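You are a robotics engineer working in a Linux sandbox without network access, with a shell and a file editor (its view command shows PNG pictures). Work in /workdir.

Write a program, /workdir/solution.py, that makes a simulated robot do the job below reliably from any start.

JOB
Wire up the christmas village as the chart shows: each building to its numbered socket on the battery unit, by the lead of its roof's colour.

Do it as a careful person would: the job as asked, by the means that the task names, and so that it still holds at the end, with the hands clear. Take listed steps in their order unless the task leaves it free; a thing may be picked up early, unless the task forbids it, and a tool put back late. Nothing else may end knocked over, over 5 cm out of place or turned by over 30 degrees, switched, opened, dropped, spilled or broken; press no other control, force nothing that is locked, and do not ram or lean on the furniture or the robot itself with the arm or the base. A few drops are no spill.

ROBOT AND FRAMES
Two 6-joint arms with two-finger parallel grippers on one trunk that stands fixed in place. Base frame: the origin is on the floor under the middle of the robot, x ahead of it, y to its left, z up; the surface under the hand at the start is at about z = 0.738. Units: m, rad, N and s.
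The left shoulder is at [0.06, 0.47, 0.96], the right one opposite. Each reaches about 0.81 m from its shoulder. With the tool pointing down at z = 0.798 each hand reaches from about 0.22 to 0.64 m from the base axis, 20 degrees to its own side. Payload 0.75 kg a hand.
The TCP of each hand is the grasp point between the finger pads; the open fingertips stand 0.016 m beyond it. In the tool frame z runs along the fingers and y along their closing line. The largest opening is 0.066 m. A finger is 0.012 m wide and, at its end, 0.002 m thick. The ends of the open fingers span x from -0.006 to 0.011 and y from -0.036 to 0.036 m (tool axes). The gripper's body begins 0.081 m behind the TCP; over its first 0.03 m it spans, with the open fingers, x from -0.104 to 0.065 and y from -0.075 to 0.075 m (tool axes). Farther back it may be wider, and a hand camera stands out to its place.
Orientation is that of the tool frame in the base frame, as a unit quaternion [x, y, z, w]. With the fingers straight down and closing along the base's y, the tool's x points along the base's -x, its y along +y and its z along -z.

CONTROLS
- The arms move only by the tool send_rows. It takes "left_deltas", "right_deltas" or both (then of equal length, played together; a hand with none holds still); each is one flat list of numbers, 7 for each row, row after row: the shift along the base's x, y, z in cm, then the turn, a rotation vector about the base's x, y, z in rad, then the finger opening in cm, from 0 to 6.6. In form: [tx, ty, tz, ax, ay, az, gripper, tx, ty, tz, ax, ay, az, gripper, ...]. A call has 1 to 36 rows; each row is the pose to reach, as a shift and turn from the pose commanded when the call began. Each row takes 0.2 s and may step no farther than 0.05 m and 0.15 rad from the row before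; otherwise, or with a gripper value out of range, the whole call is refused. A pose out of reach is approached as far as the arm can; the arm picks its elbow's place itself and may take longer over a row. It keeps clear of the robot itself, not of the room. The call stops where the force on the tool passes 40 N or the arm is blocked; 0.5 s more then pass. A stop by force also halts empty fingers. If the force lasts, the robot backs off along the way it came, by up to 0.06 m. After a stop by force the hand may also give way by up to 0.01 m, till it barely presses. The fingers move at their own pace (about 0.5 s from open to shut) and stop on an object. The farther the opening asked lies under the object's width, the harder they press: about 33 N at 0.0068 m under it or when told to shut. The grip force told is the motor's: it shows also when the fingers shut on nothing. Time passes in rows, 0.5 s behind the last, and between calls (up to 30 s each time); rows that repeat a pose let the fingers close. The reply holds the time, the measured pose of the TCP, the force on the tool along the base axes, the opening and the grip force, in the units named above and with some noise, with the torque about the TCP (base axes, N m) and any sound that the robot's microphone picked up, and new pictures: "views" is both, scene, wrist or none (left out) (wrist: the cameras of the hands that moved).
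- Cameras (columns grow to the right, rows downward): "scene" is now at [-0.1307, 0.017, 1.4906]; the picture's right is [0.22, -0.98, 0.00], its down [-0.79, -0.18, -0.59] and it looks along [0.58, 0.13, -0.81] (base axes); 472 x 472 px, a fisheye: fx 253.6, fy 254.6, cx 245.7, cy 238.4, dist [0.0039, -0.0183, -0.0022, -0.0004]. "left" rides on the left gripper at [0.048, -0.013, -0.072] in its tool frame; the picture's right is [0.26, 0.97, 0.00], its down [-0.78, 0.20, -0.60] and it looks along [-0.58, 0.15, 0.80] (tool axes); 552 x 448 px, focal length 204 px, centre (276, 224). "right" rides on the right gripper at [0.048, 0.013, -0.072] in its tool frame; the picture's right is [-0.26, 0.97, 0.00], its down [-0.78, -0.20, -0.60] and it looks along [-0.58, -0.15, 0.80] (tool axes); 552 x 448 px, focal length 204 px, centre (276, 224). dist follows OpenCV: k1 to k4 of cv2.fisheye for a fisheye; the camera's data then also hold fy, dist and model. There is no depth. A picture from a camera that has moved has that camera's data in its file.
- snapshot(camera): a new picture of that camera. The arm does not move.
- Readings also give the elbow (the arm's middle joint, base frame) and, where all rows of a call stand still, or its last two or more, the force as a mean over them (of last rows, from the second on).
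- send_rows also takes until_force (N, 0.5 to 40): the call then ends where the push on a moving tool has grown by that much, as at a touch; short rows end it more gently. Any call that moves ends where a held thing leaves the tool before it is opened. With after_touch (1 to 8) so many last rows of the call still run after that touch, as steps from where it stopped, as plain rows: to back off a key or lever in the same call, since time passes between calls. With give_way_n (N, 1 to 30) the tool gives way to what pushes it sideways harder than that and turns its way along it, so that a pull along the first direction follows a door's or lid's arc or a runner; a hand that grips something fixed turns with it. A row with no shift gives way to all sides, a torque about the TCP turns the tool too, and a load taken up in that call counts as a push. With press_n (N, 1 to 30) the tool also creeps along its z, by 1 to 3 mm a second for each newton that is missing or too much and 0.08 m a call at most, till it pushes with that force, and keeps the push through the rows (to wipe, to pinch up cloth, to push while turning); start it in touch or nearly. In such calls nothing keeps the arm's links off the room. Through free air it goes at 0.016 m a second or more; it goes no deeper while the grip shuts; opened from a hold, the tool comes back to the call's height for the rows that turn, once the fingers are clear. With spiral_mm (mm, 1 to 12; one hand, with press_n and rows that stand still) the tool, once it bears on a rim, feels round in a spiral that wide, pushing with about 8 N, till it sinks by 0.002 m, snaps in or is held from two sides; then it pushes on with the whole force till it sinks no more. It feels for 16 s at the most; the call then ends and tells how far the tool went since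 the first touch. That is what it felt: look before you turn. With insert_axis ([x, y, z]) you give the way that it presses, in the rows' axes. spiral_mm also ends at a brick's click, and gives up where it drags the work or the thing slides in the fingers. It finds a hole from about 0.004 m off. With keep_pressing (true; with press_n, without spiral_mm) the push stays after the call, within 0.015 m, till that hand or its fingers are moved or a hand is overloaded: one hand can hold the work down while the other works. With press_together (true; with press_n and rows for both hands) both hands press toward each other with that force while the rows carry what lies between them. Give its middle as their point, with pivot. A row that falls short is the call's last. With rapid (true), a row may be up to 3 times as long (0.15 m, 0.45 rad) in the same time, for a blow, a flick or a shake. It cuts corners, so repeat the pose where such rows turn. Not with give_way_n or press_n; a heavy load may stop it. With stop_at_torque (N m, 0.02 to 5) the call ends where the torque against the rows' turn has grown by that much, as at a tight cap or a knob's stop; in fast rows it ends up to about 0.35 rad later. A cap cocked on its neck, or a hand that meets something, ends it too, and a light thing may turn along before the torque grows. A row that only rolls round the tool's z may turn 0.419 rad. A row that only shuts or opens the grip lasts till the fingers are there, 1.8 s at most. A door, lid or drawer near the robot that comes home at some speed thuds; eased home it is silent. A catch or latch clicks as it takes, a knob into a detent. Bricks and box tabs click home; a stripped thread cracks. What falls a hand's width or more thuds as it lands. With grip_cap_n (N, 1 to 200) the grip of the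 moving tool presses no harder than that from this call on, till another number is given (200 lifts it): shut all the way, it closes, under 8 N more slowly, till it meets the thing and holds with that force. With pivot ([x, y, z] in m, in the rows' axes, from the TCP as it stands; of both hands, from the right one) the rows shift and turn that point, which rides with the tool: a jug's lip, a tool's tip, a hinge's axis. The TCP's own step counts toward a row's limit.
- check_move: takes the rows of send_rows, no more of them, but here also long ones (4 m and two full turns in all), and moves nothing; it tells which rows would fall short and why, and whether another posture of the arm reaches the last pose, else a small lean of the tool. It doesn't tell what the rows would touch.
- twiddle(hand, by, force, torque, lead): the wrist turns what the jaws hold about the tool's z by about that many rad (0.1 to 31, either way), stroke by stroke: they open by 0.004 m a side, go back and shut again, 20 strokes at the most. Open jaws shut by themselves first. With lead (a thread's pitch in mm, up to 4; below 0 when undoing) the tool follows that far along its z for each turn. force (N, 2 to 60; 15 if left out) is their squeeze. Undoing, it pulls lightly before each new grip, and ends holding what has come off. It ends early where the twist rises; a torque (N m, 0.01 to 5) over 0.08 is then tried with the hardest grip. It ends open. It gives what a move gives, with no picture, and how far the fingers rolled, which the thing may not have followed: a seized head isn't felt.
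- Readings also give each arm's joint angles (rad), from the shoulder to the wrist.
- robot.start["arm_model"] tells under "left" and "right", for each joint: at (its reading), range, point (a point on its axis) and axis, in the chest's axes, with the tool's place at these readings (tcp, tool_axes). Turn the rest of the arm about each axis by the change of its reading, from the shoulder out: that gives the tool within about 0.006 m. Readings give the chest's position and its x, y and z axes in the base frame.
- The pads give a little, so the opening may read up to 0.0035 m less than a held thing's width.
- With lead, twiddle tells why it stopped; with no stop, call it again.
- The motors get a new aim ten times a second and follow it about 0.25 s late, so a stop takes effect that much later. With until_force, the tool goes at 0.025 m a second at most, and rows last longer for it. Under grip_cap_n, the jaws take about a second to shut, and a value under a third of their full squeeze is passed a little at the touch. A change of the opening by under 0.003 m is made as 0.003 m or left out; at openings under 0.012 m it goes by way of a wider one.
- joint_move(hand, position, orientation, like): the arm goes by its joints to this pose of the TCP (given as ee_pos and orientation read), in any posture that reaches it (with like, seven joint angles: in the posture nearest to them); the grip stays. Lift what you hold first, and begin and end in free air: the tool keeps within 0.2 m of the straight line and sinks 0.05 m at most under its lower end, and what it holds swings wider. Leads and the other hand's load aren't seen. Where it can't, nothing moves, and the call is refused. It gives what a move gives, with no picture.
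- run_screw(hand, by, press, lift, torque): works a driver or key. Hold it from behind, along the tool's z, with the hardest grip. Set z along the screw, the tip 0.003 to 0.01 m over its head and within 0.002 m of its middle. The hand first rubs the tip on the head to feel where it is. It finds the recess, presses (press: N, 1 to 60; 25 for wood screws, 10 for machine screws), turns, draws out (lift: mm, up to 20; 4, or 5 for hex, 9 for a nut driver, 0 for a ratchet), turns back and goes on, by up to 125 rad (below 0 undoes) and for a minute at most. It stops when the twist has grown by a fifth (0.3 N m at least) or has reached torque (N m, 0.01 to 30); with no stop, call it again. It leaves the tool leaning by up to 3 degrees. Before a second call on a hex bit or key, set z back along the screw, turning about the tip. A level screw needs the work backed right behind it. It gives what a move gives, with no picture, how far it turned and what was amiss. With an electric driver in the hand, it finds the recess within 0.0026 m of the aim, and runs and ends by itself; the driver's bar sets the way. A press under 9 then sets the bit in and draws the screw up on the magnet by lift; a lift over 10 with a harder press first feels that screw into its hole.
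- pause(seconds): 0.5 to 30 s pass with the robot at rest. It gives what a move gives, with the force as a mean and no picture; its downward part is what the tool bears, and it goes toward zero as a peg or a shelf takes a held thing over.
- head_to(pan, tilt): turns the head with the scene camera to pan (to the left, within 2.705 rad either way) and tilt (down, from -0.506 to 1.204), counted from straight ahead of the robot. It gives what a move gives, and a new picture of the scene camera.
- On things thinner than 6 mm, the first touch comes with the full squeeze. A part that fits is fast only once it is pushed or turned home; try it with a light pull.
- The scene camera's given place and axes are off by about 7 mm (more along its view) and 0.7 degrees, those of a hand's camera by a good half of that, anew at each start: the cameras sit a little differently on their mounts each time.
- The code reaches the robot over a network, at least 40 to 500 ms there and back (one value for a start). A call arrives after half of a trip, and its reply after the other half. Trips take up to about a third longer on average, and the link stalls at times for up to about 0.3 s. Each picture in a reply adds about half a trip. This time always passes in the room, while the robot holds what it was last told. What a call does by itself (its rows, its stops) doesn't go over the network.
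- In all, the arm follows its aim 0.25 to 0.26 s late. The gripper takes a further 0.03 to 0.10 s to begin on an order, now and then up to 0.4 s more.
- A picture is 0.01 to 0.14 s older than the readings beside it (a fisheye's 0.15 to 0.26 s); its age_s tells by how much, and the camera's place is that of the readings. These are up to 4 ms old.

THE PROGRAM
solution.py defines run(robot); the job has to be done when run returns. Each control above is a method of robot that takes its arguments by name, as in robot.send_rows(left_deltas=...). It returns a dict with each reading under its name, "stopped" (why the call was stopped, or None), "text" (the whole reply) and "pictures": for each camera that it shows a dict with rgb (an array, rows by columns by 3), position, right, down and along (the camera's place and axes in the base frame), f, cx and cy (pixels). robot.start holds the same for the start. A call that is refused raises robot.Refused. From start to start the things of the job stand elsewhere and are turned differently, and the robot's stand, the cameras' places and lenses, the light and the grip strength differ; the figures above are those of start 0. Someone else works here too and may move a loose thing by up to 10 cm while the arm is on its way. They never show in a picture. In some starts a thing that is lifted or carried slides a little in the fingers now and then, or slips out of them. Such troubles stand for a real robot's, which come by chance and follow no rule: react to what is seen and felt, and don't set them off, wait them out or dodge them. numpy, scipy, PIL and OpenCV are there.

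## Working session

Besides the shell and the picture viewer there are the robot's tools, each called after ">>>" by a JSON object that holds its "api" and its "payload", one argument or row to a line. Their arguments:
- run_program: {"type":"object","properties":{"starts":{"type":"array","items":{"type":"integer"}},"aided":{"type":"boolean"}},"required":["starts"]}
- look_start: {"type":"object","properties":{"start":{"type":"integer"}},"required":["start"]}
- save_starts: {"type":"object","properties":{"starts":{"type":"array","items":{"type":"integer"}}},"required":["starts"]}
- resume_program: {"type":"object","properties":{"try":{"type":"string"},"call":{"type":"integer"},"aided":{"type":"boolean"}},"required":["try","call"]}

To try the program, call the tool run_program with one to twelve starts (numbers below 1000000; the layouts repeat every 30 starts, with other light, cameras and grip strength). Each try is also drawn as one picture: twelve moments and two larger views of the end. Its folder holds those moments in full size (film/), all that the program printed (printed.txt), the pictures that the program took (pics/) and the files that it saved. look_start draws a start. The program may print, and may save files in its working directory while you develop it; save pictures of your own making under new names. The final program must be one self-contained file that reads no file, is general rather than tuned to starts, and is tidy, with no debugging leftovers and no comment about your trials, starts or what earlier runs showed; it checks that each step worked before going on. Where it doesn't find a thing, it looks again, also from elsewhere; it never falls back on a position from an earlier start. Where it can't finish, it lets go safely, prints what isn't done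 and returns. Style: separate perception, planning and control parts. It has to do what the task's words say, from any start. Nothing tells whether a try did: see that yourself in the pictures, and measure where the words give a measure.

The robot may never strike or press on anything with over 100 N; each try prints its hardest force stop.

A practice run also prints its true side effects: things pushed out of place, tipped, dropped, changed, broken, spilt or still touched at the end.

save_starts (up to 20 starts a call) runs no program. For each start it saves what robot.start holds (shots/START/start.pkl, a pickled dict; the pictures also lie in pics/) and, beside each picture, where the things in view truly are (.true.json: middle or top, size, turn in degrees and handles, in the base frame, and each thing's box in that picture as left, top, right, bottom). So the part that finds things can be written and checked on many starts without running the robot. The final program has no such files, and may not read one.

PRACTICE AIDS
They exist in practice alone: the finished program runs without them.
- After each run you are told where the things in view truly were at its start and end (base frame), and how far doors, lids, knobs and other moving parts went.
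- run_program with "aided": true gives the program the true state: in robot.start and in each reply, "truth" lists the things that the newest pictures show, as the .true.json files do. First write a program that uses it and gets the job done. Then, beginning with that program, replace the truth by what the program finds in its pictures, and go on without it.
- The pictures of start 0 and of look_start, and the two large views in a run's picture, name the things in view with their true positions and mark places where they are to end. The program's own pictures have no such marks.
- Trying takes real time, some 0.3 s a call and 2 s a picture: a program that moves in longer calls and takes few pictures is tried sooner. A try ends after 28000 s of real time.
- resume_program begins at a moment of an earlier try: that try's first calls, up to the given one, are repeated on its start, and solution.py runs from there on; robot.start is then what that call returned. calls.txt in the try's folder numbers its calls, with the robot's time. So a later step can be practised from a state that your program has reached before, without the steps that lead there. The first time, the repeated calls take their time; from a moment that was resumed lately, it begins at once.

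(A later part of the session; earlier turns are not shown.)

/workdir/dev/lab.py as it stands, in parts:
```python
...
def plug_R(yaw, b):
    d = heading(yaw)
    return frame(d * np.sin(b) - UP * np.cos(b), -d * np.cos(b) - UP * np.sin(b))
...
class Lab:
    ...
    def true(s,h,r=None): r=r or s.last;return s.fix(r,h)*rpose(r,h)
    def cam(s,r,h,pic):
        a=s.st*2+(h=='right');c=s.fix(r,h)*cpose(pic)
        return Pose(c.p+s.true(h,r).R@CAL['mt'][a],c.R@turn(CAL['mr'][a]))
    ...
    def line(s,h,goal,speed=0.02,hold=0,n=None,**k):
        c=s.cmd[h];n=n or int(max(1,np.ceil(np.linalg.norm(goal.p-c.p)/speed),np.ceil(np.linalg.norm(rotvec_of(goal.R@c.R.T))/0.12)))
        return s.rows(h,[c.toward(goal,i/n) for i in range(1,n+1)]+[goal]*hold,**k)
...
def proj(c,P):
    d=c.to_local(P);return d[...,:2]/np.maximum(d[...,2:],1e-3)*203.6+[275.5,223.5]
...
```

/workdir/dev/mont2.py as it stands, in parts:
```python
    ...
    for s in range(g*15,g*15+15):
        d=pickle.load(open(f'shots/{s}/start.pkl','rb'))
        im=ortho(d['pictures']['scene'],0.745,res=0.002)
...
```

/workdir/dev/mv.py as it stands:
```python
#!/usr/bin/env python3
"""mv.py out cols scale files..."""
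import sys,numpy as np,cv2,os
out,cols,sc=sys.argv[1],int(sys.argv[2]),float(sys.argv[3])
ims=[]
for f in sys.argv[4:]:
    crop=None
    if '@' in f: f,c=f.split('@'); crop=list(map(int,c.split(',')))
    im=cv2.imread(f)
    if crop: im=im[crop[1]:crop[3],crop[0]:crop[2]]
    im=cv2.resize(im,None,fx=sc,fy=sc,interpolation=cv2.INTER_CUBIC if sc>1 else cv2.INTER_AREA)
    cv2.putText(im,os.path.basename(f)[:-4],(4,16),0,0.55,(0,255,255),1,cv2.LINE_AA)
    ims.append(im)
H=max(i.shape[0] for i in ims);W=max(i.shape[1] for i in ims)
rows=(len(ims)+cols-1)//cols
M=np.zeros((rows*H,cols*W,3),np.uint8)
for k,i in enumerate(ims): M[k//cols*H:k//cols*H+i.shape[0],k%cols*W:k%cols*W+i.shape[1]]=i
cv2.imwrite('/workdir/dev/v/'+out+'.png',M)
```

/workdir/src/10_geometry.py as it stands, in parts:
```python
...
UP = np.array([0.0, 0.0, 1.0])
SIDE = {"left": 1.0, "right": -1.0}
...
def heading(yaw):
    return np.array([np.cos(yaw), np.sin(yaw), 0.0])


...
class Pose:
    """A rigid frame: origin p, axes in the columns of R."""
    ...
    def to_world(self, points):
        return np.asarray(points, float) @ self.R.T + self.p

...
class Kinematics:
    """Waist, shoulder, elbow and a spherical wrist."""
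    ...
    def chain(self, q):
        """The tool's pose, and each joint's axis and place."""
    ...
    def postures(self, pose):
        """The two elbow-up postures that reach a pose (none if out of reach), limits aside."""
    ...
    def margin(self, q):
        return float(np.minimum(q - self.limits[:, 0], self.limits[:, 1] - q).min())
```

View /workdir/dev/v/a.png

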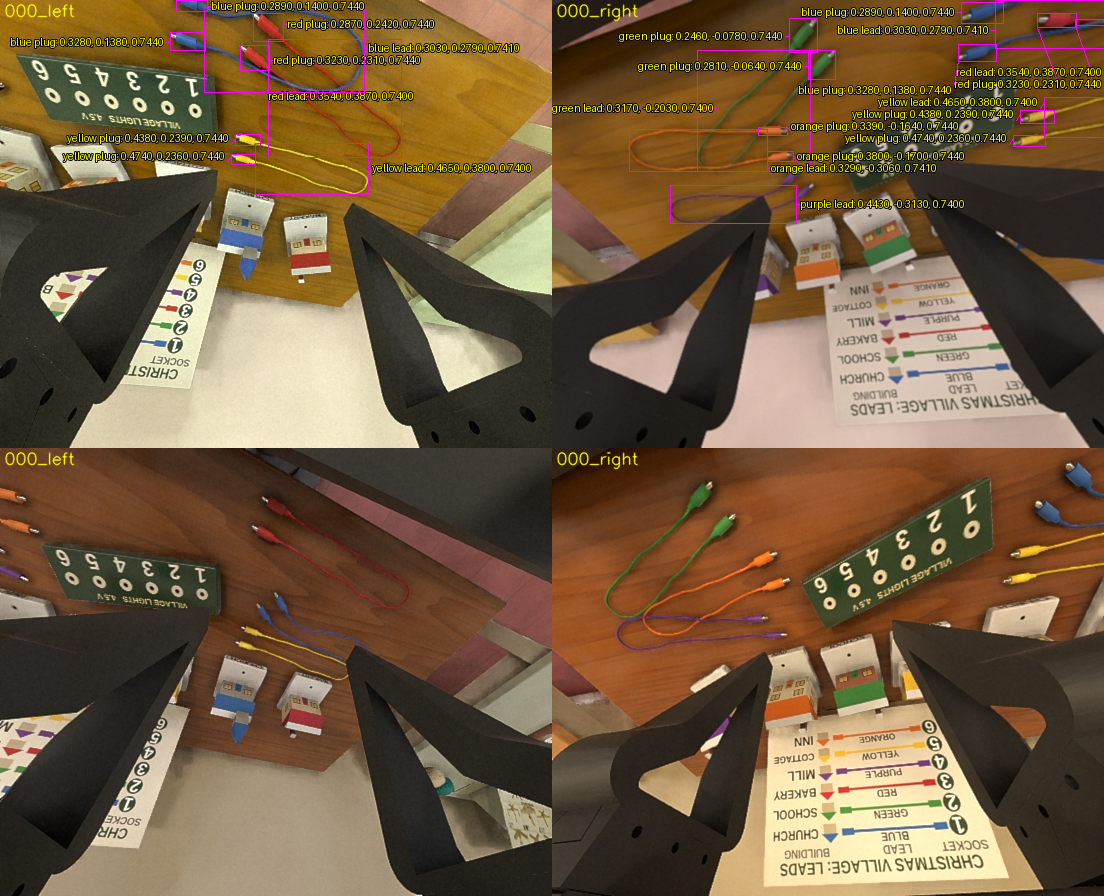

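```bash
cd /workdir; python3 dev/mv.py a 3 0.9 runs/007_start0/pics/010_left.png runs/007_start0/pics/019_left.png runs/007_start0/pics/022_left.png runs/008_start0/pics/029_left.png runs/008_start0/pics/033_left.png runs/008_start0/pics/035_right.png runs/010_start0/pics/044_left.png runs/010_start0/pics/047_left.png runs/010_start0/pics/049_left.png; cat runs/010_start0/lab.txt | cut -c1-330; cat runs/009_start0/lab.txt | cut -c1-330
```

```text
1 send {'press_n': 10, 'insert_axis': [0, 0, -1]} 67.8  [402.  159.6 797.9] F [3.6, 1.4, 12.6] w 0.0104 33.3 cmd-q [-2 -1 -3 11  7 -9] 
       [([0.404, 0.157, 0.791], 1, [0.768, 0.814]), ([0.415, 0.058, 0.756], 0, [0.738, 0.774])] b 48.6 [0.11, -0.13, -0.02]
2 send {'press_n': 15, 'insert_axis': [0, 0, -1]} 71.0  [402.1 159.6 797.7] F [0.7, 3.5, 14.5] w 0.0104 33.1 cmd-q [ -4  -3  -3  17  11 -20] 
       [([0.404, 0.157, 0.791], 1, [0.768, 0.814]), ([0.415, 0.058, 0.756], 0, [0.738, 0.774])] b 48.7 [0.07, -0.14, 0.04]
3 send {'press_n': 20, 'insert_axis': [0, 0, -1]} 74.2  [402.3 159.3 794.2] F [-4.3, 6.7, 21.1] w 0.0104 33.1 cmd-q [ -4 -17  -4  45  18 -56] {'heard': 'snap'}
       [([0.404, 0.157, 0.787], 0, [0.764, 0.81]), ([0.415, 0.058, 0.756], 0, [0.738, 0.774])] b 49.0 [0.15, -0.13, 0.01]
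4 send {'press_n': 25, 'insert_axis': [0, 0, -1]} 77.5  [402.7 159.3 792.8] F [-6.9, 10.7, 25.5] w 0.0104 32.8 cmd-q [ -6 -22  -4  62  25 -74] 
       [([0.404, 0.157, 0.787], 0, [0.764, 0.81]), ([0.415, 0.058, 0.756], 0, [0.738, 0.774])] b 49.6 [0.21, -0.13, 0.06]
5 send {'press_n': 30, 'insert_axis': [0, 0, -1]} 80.7  [403.5 159.2 790.2] F [-11.9, 13.2, 31.6] w 0.0104 33.1 cmd-q [  -6  -33   -4   86   35 -104] 
       [([0.404, 0.157, 0.787], 0, [0.764, 0.81]), ([0.415, 0.058, 0.756], 0, [0.738, 0.774])] b 50.0 [0.28, -0.09, 0.08]
1 send  46.8  [400.5 158.3 805.1] F [0.6, 0.3, 1.1] w 0.0104 32.6 cmd-q [  0 -11  -9  13  -4 -16] 
       [([0.402, 0.156, 0.797], 0, [0.775, 0.82]), ([0.331, 0.135, 0.744], 90, [0.737, 0.75]), ([0.416, 0.058, 0.756], 0, [0.738, 0.774])]
2 send {'press_n': 15, 'spiral_mm': 5, 'insert_axis': [0, 0, -1]} 64.6  [402.3 159.5 798.3] F [7.2, -1.9, 5.7] w 0.0104 33.2 cmd-q [  -8  -45  -16  104   43 -133] {'the left tool went since the first touch': [0.0007, 0.001, -0.0052]}
       [([0.405, 0.157, 0.791], 1, [0.768, 0.814]), ([0.331, 0.135, 0.744], 90, [0.737, 0.75]), ([0.415, 0.058, 0.756], 0, [0.738, 0.774])]
["left joints allow a turn about the tool's z of: [2.269, -3.665]", 'the left tool went since the first touch: [0.0007, 0.001, -0.0052]']
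4 send  66.3  [401.8 159.7 798.1] F [8.6, -4.0, 5.3] w 0.0104 33.6 cmd-q [  -8  -57  -15  120   44 -150] 
       [([0.404, 0.157, 0.791], 0, [0.768, 0.814]), ([0.331, 0.135, 0.744], 90, [0.737, 0.75]), ([0.415, 0.058, 0.756], 0, [0.738, 0.774])]
["left joints allow a turn about the tool's z of: [2.269, -3.665]"]
5 send  67.5  [400.1 160.  798.1] F [7.5, -4.4, 1.3] w 0.0104 32.9 cmd-q [ -12  -62  -15  120   41 -153] 
       [([0.403, 0.158, 0.791], 1, [0.768, 0.814]), ([0.33, 0.135, 0.744], 90, [0.737, 0.75]), ([0.415, 0.058, 0.756], 0, [0.738, 0.774])]
["left joints allow a turn about the tool's z of: [2.269, -3.84]"]
6 send  68.8  [396.  160.5 798.2] F [6.9, -4.2, -2.1] w 0.0104 32.8 cmd-q [ -17  -65  -20  108   33 -144] 
       [([0.398, 0.158, 0.791], 2, [0.768, 0.814]), ([0.328, 0.133, 0.744], 90, [0.737, 0.75]), ([0.412, 0.059, 0.756], 0, [0.738, 0.774])]
["left joints allow a turn about the tool's z of: [2.269, -3.84]"]
7 send  70.1  [393.1 160.8 798. ] F [4.1, -4.7, -2.8] w 0.0104 33.4 cmd-q [ -21  -71  -24  111   28 -149] 
       [([0.395, 0.159, 0.791], 1, [0.768, 0.814]), ([0.326, 0.133, 0.744], 90, [0.737, 0.75]), ([0.411, 0.06, 0.756], 0, [0.738, 0.774])]
["left joints allow a turn about the tool's z of: [2.269, -3.84]"]
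8 send  71.3  [389.9 161.1 798.2] F [3.4, -4.3, -4.5] w 0.0104 33.4 cmd-q [ -26  -77  -30  117   26 -160] 
       [([0.392, 0.159, 0.791], 1, [0.768, 0.814]), ([0.325, 0.132, 0.744], 90, [0.737, 0.75]), ([0.409, 0.061, 0.756], 0, [0.738, 0.774])]
["left joints allow a turn about the tool's z of: [2.269, -3.84]"]
9 send  72.5  [386.3 162.  798.1] F [1.6, -4.5, -6.7] w 0.0104 33.2 cmd-q [ -31  -81  -35  111   20 -157] 
       [([0.389, 0.16, 0.791], 1, [0.768, 0.814]), ([0.322, 0.131, 0.744], 90, [0.737, 0.75]), ([0.407, 0.062, 0.756], 0, [0.738, 0.774])]
["left joints allow a turn about the tool's z of: [2.094, -3.84]"]
10 send  73.7  [385.5 162.1 801.5] F [1.0, -4.0, -8.0] w 0.0104 32.6 cmd-q [ -31  -80  -38  112   19 -156] 
       [([0.388, 0.16, 0.794], 1, [0.772, 0.817]), ([0.322, 0.131, 0.744], 90, [0.737, 0.75]), ([0.406, 0.062, 0.758], 1, [0.738, 0.778])]
["left joints allow a turn about the tool's z of: [2.094, -3.84]"]
```

View /workdir/dev/v/a.png

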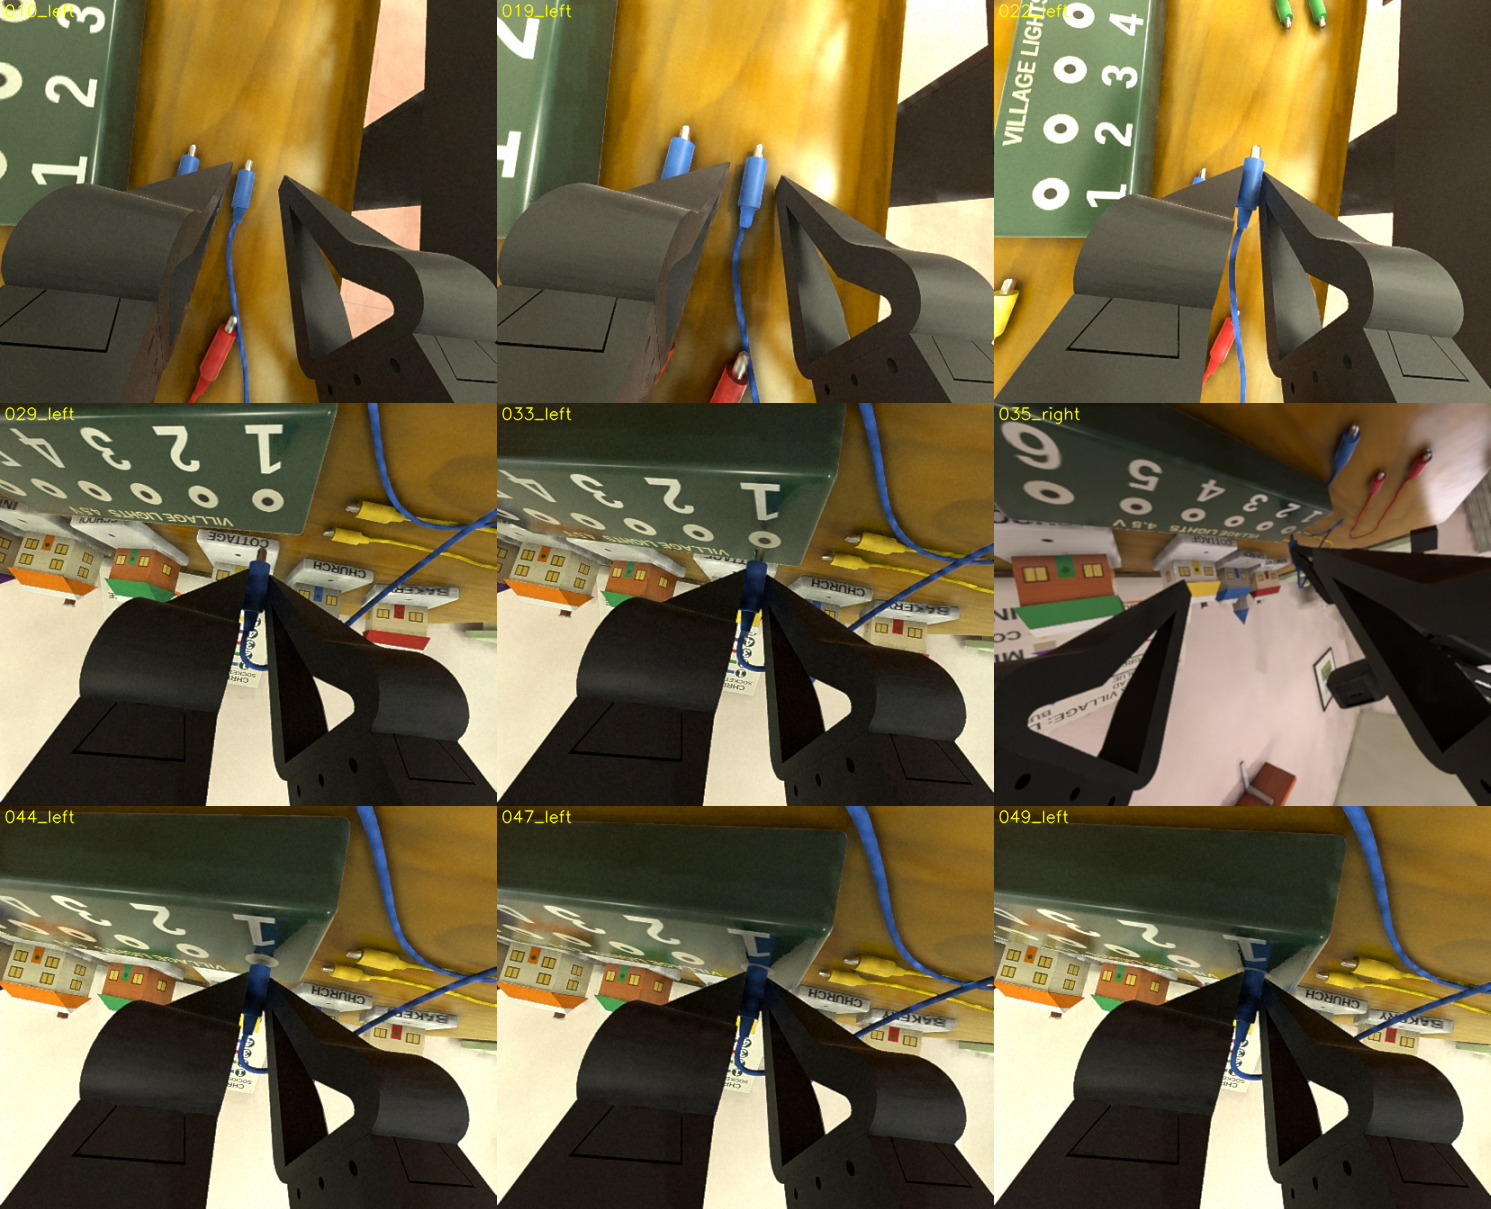

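```bash
cd /workdir; cat > dev/t.py <<'E'
import sys,glob,json;sys.path.insert(0,'dev')
from lab import *
s0=pickle.load(open('shots/0/start.pkl','rb'))
kin={h:Kinematics(h,s0['arm_model'][h],s0['chest position']) for h in SIDE}
print(np.degrees(kin['left'].limits).T, list(s0.keys()), s0['pictures']['scene'].keys())
N={'church':(1,'blue'),'school':(2,'green'),'bakery':(3,'red'),'mill':(4,'purple'),'cottage':(5,'yellow'),'inn':(6,'orange')}
def rng(h,p,y0):
    ok=[a for a in range(-110,111,10) if any(kin[h].margin(q)>.08 for q in kin[h].postures(Pose(p+UP*.02,plug_R(y0+np.radians(a),np.radians(47)))) if np.linalg.norm(kin[h].chain(q)[2][3]-kin[h].shoulder)<.59)]
    return (min(ok,key=abs)) if ok else None
names=set()
for s in range(30):
    T={}
    for f in glob.glob(f'shots/{s}/pics/*.true.json'):
        for t in json.load(open(f))['things']: T[t['name']]=t;names.add(t['name'])
    b=T.get('battery unit');out=[]
    for n,(k,c) in N.items():
        h='left' if k%2 else 'right';t=T.get(n);a=bb='?'
        if t:
            y=np.radians(t['yaw']);p=np.array(t['centre'])-heading(y)*.032;p[2]=.756;a=rng(h,p,y)
        if b:
            y=np.radians(b['yaw']);p=np.array(b['centre'])+heading(y+np.pi/2)*(3.5-k)*.04;p[2]=.774;bb=rng(h,p,y)
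        out.append(f'{c[0]}:{a}/{bb}')
    print(s,b and (b['centre'][:2],b['yaw']),*out,[(t['centre'],t['yaw']) for n,t in T.items() if 'chart' in n])
print(names,b,T.get('mill'),[t for n,t in T.items() if 'chart' in n])
E
python3 dev/t.py
```

```text
[[-175. -104.    2. -175. -105. -175.]
 [ 175.   70.  178.  175.  126.  175.]] ['stopped', 'text', 'time_s', 'left_ee_pos', 'left_orientation', 'left_contact_force', 'left_torque', 'left_grip_width', 'left_finger_force', 'left_joint angles', 'left_elbow', 'right_ee_pos', 'right_orientation', 'right_contact_force', 'right_torque', 'right_grip_width', 'right_finger_force', 'right_joint angles', 'right_elbow', 'chest position', 'chest axes', 'head pan, tilt', 'pictures', 'arm_model'] dict_keys(['position', 'right', 'down', 'along', 'f', 'cx', 'cy', 'fy', 'dist', 'model', 'age_s', 'rgb'])
0 None b:?/? g:?/? r:?/? p:?/? y:?/? o:?/? []
1 None b:?/? g:?/? r:?/? p:?/? y:?/? o:?/? []
2 None b:?/? g:?/? r:?/? p:?/? y:?/? o:?/? []
3 None b:?/? g:?/? r:?/? p:?/? y:?/? o:?/? []
4 None b:?/? g:?/? r:?/? p:?/? y:?/? o:?/? []
5 None b:?/? g:?/? r:?/? p:?/? y:?/? o:?/? []
6 None b:?/? g:?/? r:?/? p:?/? y:?/? o:?/? []
7 None b:?/? g:?/? r:?/? p:?/? y:?/? o:?/? []
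8 None b:?/? g:?/? r:?/? p:?/? y:?/? o:?/? []
9 None b:?/? g:?/? r:?/? p:?/? y:?/? o:?/? []
10 None b:?/? g:?/? r:?/? p:?/? y:?/? o:?/? []
11 None b:?/? g:?/? r:?/? p:?/? y:?/? o:?/? []
12 None b:?/? g:?/? r:?/? p:?/? y:?/? o:?/? []
13 None b:?/? g:?/? r:?/? p:?/? y:?/? o:?/? []
14 None b:?/? g:?/? r:?/? p:?/? y:?/? o:?/? []
15 None b:?/? g:?/? r:?/? p:?/? y:?/? o:?/? []
16 None b:?/? g:?/? r:?/? p:?/? y:?/? o:?/? []
17 None b:?/? g:?/? r:?/? p:?/? y:?/? o:?/? []
18 None b:?/? g:?/? r:?/? p:?/? y:?/? o:?/? []
19 None b:?/? g:?/? r:?/? p:?/? y:?/? o:?/? []
20 None b:?/? g:?/? r:?/? p:?/? y:?/? o:?/? []
21 None b:?/? g:?/? r:?/? p:?/? y:?/? o:?/? []
22 None b:?/? g:?/? r:?/? p:?/? y:?/? o:?/? []
23 None b:?/? g:?/? r:?/? p:?/? y:?/? o:?/? []
24 None b:?/? g:?/? r:?/? p:?/? y:?/? o:?/? []
25 None b:?/? g:?/? r:?/? p:?/? y:?/? o:?/? []
26 None b:?/? g:?/? r:?/? p:?/? y:?/? o:?/? []
27 None b:?/? g:?/? r:?/? p:?/? y:?/? o:?/? []
28 None b:?/? g:?/? r:?/? p:?/? y:?/? o:?/? []
29 None b:?/? g:?/? r:?/? p:?/? y:?/? o:?/? []
{'purple plug', 'red plug', 'blue lead', 'orange plug', 'yellow plug', 'blue plug', 'green lead', 'yellow lead', 'red lead', 'green plug', 'orange lead', 'purple lead'} None None []
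```

```bash
cd /workdir; cat > dev/t2.py <<'E'
import pickle
L=pickle.load(open('runs/005_start1/log.pkl','rb'))
T={}
for i,(n,k,r) in enumerate(L):
    tr=r.get('truth')
    if tr:
        if not T: print(type(tr), i)
        for t in (tr if isinstance(tr,list) else sum(tr.values(),[])):
            if t['name'] not in T: print(i,t) if 'plug' not in t['name'] and 'lead' not in t['name'] else 0
            T[t['name']]=t
print(L[20][2]['text'][:1500])
E
python3 dev/t2.py; ls runs/005_start1 runs/010_start0; tail -5 runs/010_start0/calls.txt | cut -c1-200
```

```text
<class 'list'> 0
6 {'name': 'model church', 'centre': [0.566, 0.085, 0.82], 'size': [0.1, 0.124, 0.158], 'yaw': -95.0, 'tilt': 0, 'foot_top_z': [0.741, 0.899]}
14 {'name': 'battery unit', 'centre': [0.382, -0.113, 0.759], 'size': [0.25, 0.08, 0.036], 'yaw': -80.0, 'tilt': 0, 'foot_top_z': [0.741, 0.777]}
15 {'name': 'model cottage', 'centre': [0.56, -0.08, 0.79], 'size': [0.1, 0.124, 0.098], 'yaw': -96.0, 'tilt': 0, 'foot_top_z': [0.741, 0.839]}
17 {'name': 'model school', 'centre': [0.551, -0.204, 0.796], 'size': [0.1, 0.124, 0.11], 'yaw': -88.0, 'tilt': 0, 'foot_top_z': [0.741, 0.851]}
17 {'name': 'model bakery', 'centre': [0.564, 0.253, 0.796], 'size': [0.1, 0.124, 0.11], 'yaw': -93.0, 'tilt': 0, 'foot_top_z': [0.741, 0.851]}
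17 {'name': 'model mill', 'centre': [0.54, -0.484, 0.805], 'size': [0.1, 0.124, 0.128], 'yaw': -75.0, 'tilt': 0, 'foot_top_z': [0.741, 0.869]}
37 {'name': 'model inn', 'centre': [0.537, -0.333, 0.801], 'size': [0.1, 0.124, 0.12], 'yaw': -91.0, 'tilt': 0, 'foot_top_z': [0.741, 0.861]}
time_s: 44.5
left_ee_pos: [0.3457, -0.0377, 0.9732]
left_orientation: [-0.608, 0.785, -0.07, -0.101]
left_contact_force: [-2.9, 4.2, -1.7]
left_torque: [-0.06, -0.02, -0.04]
left_grip_width: 0.066
left_finger_force: 0.0
left_joint angles: [0.993, 0.771, 0.0, 0.688, -2.951, -1.522, -0.826]
left_elbow: [0.1969, 0.259, 1.134]
right_ee_pos: [0.3004, -0.4985, 1.0464]
right_orientation: [-0.004, 0.997, 0.001, 0.081]
right_contact_force: [1.8, 0.4, 1.4]
right_torque: [-0.02, -0.01, -0.03]
right_grip_width: 0.066
right_finger_force: 0.1
right_joint angles: [-0.138, -0.492, 0.0, 2.093, 0.026, 1.382, -0.152]
right_elbow: [-0.029, -0.4579, 1.252]
chest position: [-0.0, -0.0, 0.96]
chest axes: [[1.0, 0.0, 0.0], [0.0, 1.0, 0.0], [0.0, 0.0, 1.0]]
head pan, tilt: [0.002, 0.899]
runs/005_start1:
calls.txt
film
film.png
log.pkl
pics
printed.txt
solution.py

runs/010_start0:
calls.txt
film
film.png
lab.txt
log.pkl
pics
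printed.txt
solution.py
31 67.8 s send_rows
32 71.0 s send_rows
33 74.2 s send_rows
34 77.5 s send_rows
35 80.7 s send_rows
```

```bash
cd /workdir; python3 dev/mv.py a 6 0.7 $(for s in $(seq 0 29); do echo shots/$s/pics/000_scene.png@0,40,472,400; done); python3 - <<'E'
import pickle,numpy as np
A=np.array([[*(s:=pickle.load(open(f'/workdir/shots/{i}/start.pkl','rb')))['left_ee_pos'],*s['right_ee_pos'],*s['head pan, tilt']] for i in range(30)])
print(A.min(0),A.max(0))
E
```

```text
[ 0.2736  0.0417  0.9608  0.2644 -0.2546  0.963  -0.408   0.515 ] [ 0.4457  0.3798  1.0832  0.3948 -0.0516  1.0813  0.454   1.201 ]
```

View /workdir/dev/v/a.png

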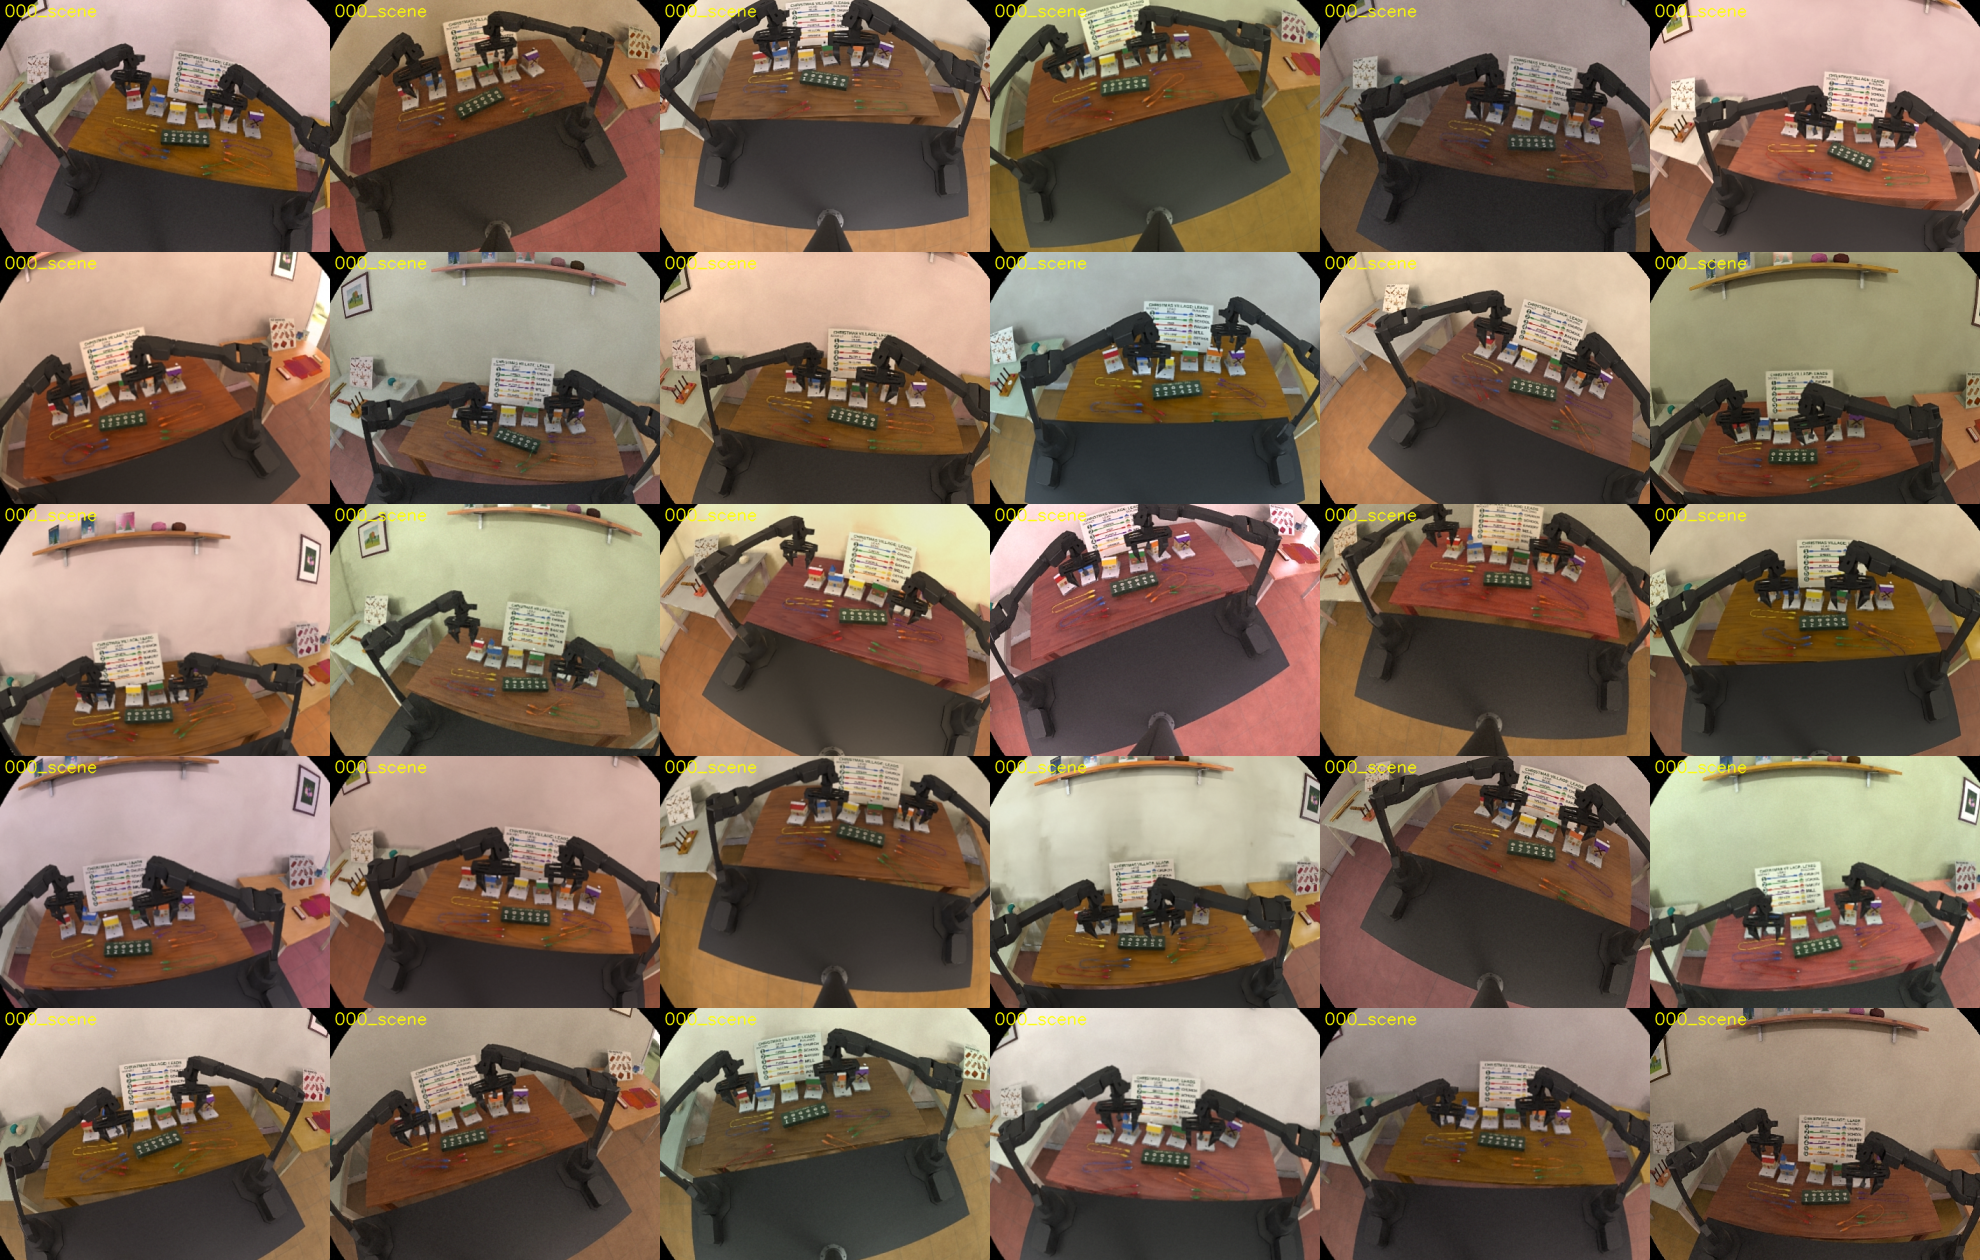

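```bash
cd /workdir; cat > dev/t.py <<'E'
import sys,glob,json;sys.path.insert(0,'dev')
from lab import *
FINGER=np.array([[0.014,-0.004,0.004,0.002],[0.0,-0.008,0.012,0.008],[-0.02,-0.012,0.024,0.017],[-0.04,-0.016,0.035,0.025],[-0.06,-0.019,0.030,0.032],[-0.081,-0.02,0.025,0.040]])
L=Lab(None,0)
ims=[]
def draw(im,c,T,w,S):
    for sg in(1,-1):
        R=np.array([[[x,sg*(w/2+t*k),z] for x,k in((a,0),(b,0),(b,1),(a,1))] for z,a,b,t in FINGER])
        U=(proj(c,T.to_world(R))+.5)*S
        for r in U: cv2.polylines(im,[r.astype(np.int32)],True,(0,255,0),1,cv2.LINE_AA)
        for k in range(4): cv2.polylines(im,[U[:,k].astype(np.int32)],False,(0,255,255),1,cv2.LINE_AA)
for run in('007_start0',):
  for i,(n,k,r) in enumerate(pickle.load(open(f'runs/{run}/log.pkl','rb'))):
    for h,p in (r.get('pictures') or {}).items():
        if h=='scene' or i==0 and h=='right': continue
        if 'left_ee_pos' in r: last=r
        print(run,i,h)
    if 'left_ee_pos' in r: last=r
    for h,p in (r.get('pictures') or {}).items():
        if h=='scene' or i==0 and h=='right': continue
        c=L.cam(last,h,p);S=1.5 if h=='left' else 4
        im=cv2.resize((255*(p['rgb'][...,::-1]/255.)**.55).astype(np.uint8),None,fx=S,fy=S,interpolation=cv2.INTER_CUBIC)
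        T=L.true('left',last);draw(im,c,T,last['left_grip_width'],S)
        if h=='right':
            u=(proj(c,T.to_world([0,0,-.06]))*S).astype(int);im=cv2.getRectSubPix(im,(828,672),tuple(map(float,u)))
        ims.append(im)
print(len(ims))
cv2.imwrite('dev/v/a.png',np.vstack([np.hstack([ims[0],ims[3]]),np.hstack([ims[4],ims[-1]])]))
E
python3 dev/t.py
```

```text
007_start0 0 left
007_start0 8 left
007_start0 9 left
007_start0 15 left
007_start0 16 right
007_start0 17 left
007_start0 18 left
007_start0 19 right
8
```

View /workdir/dev/v/a.png

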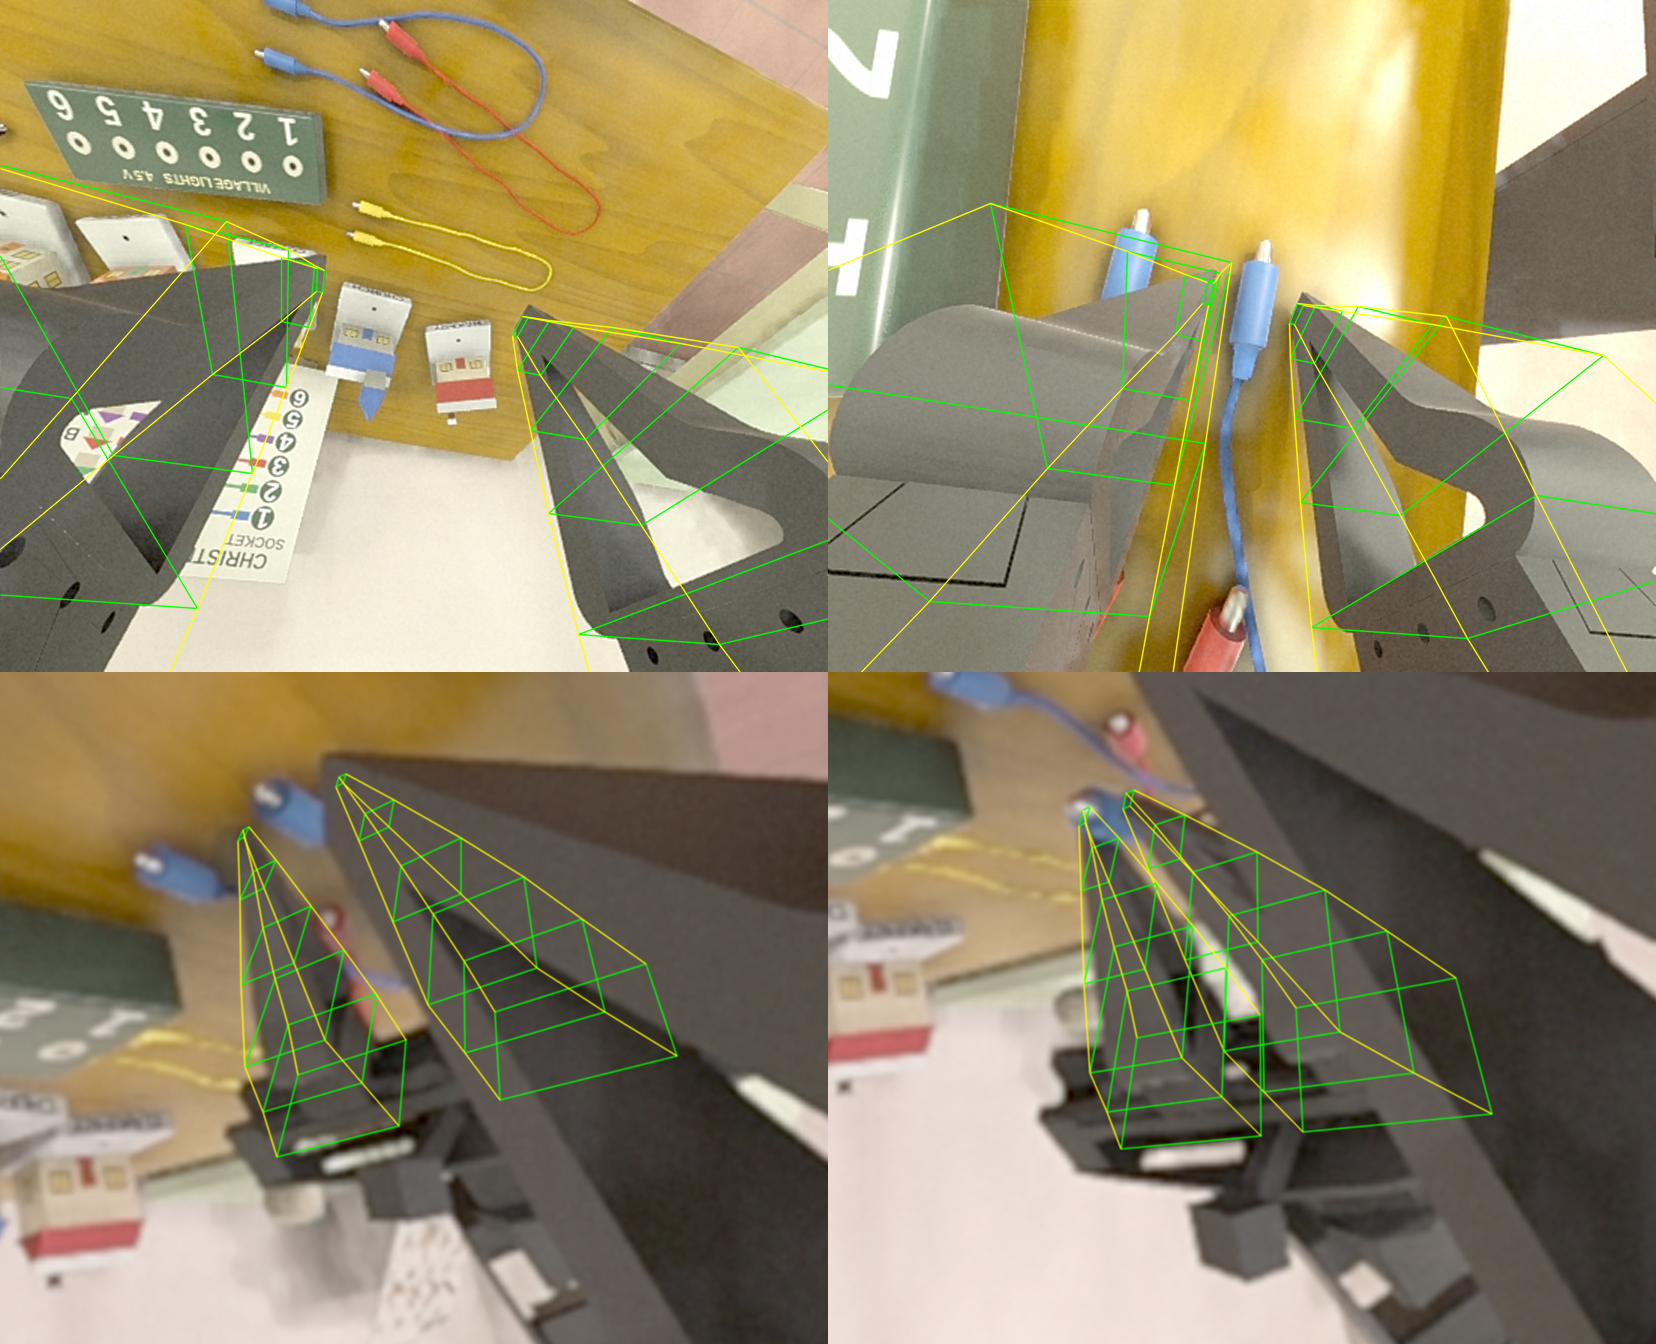

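```bash
cd /workdir; cat > dev/t.py <<'E'
import sys,glob,json;sys.path.insert(0,'dev')
from lab import *
out=[]
for s,h in((0,'left'),(2,'right'),(3,'left'),(3,'right')):
    L=Lab(None,s);r=pickle.load(open(f'shots/{s}/start.pkl','rb'));p=r['pictures'][h]
    c=L.cam(r,h,p);T=L.true(h,r)
    X,Z=np.meshgrid(np.arange(.05,-.03,-.00015),np.arange(-.09,.03,.00015),indexing='ij')
    uv=proj(c,T.to_world(np.stack([X,X*0+.033*SIDE[h],Z],-1))).astype(np.float32)
    im=cv2.remap((255*(p['rgb'][...,::-1]/255.)**.5).astype(np.uint8),uv[...,0],uv[...,1],cv2.INTER_CUBIC)
    for x in range(-20,50,10):
        i=int((50-x)/.15);cv2.line(im,(0,i),(800,i),(0,255,0),1);cv2.putText(im,str(x),(0,i),0,.5,(0,0,255),1)
    for z in range(-80,30,10):
        j=int((90+z)/.15);cv2.line(im,(j,0),(j,600),(0,255,0),1);cv2.putText(im,str(z),(j,14),0,.5,(0,0,255),1)
    out.append(im)
cv2.imwrite('dev/v/a.png',np.vstack([np.hstack(out[:2]),np.hstack(out[2:])]))
E
python3 dev/t.py
```

```text
(no output)
```

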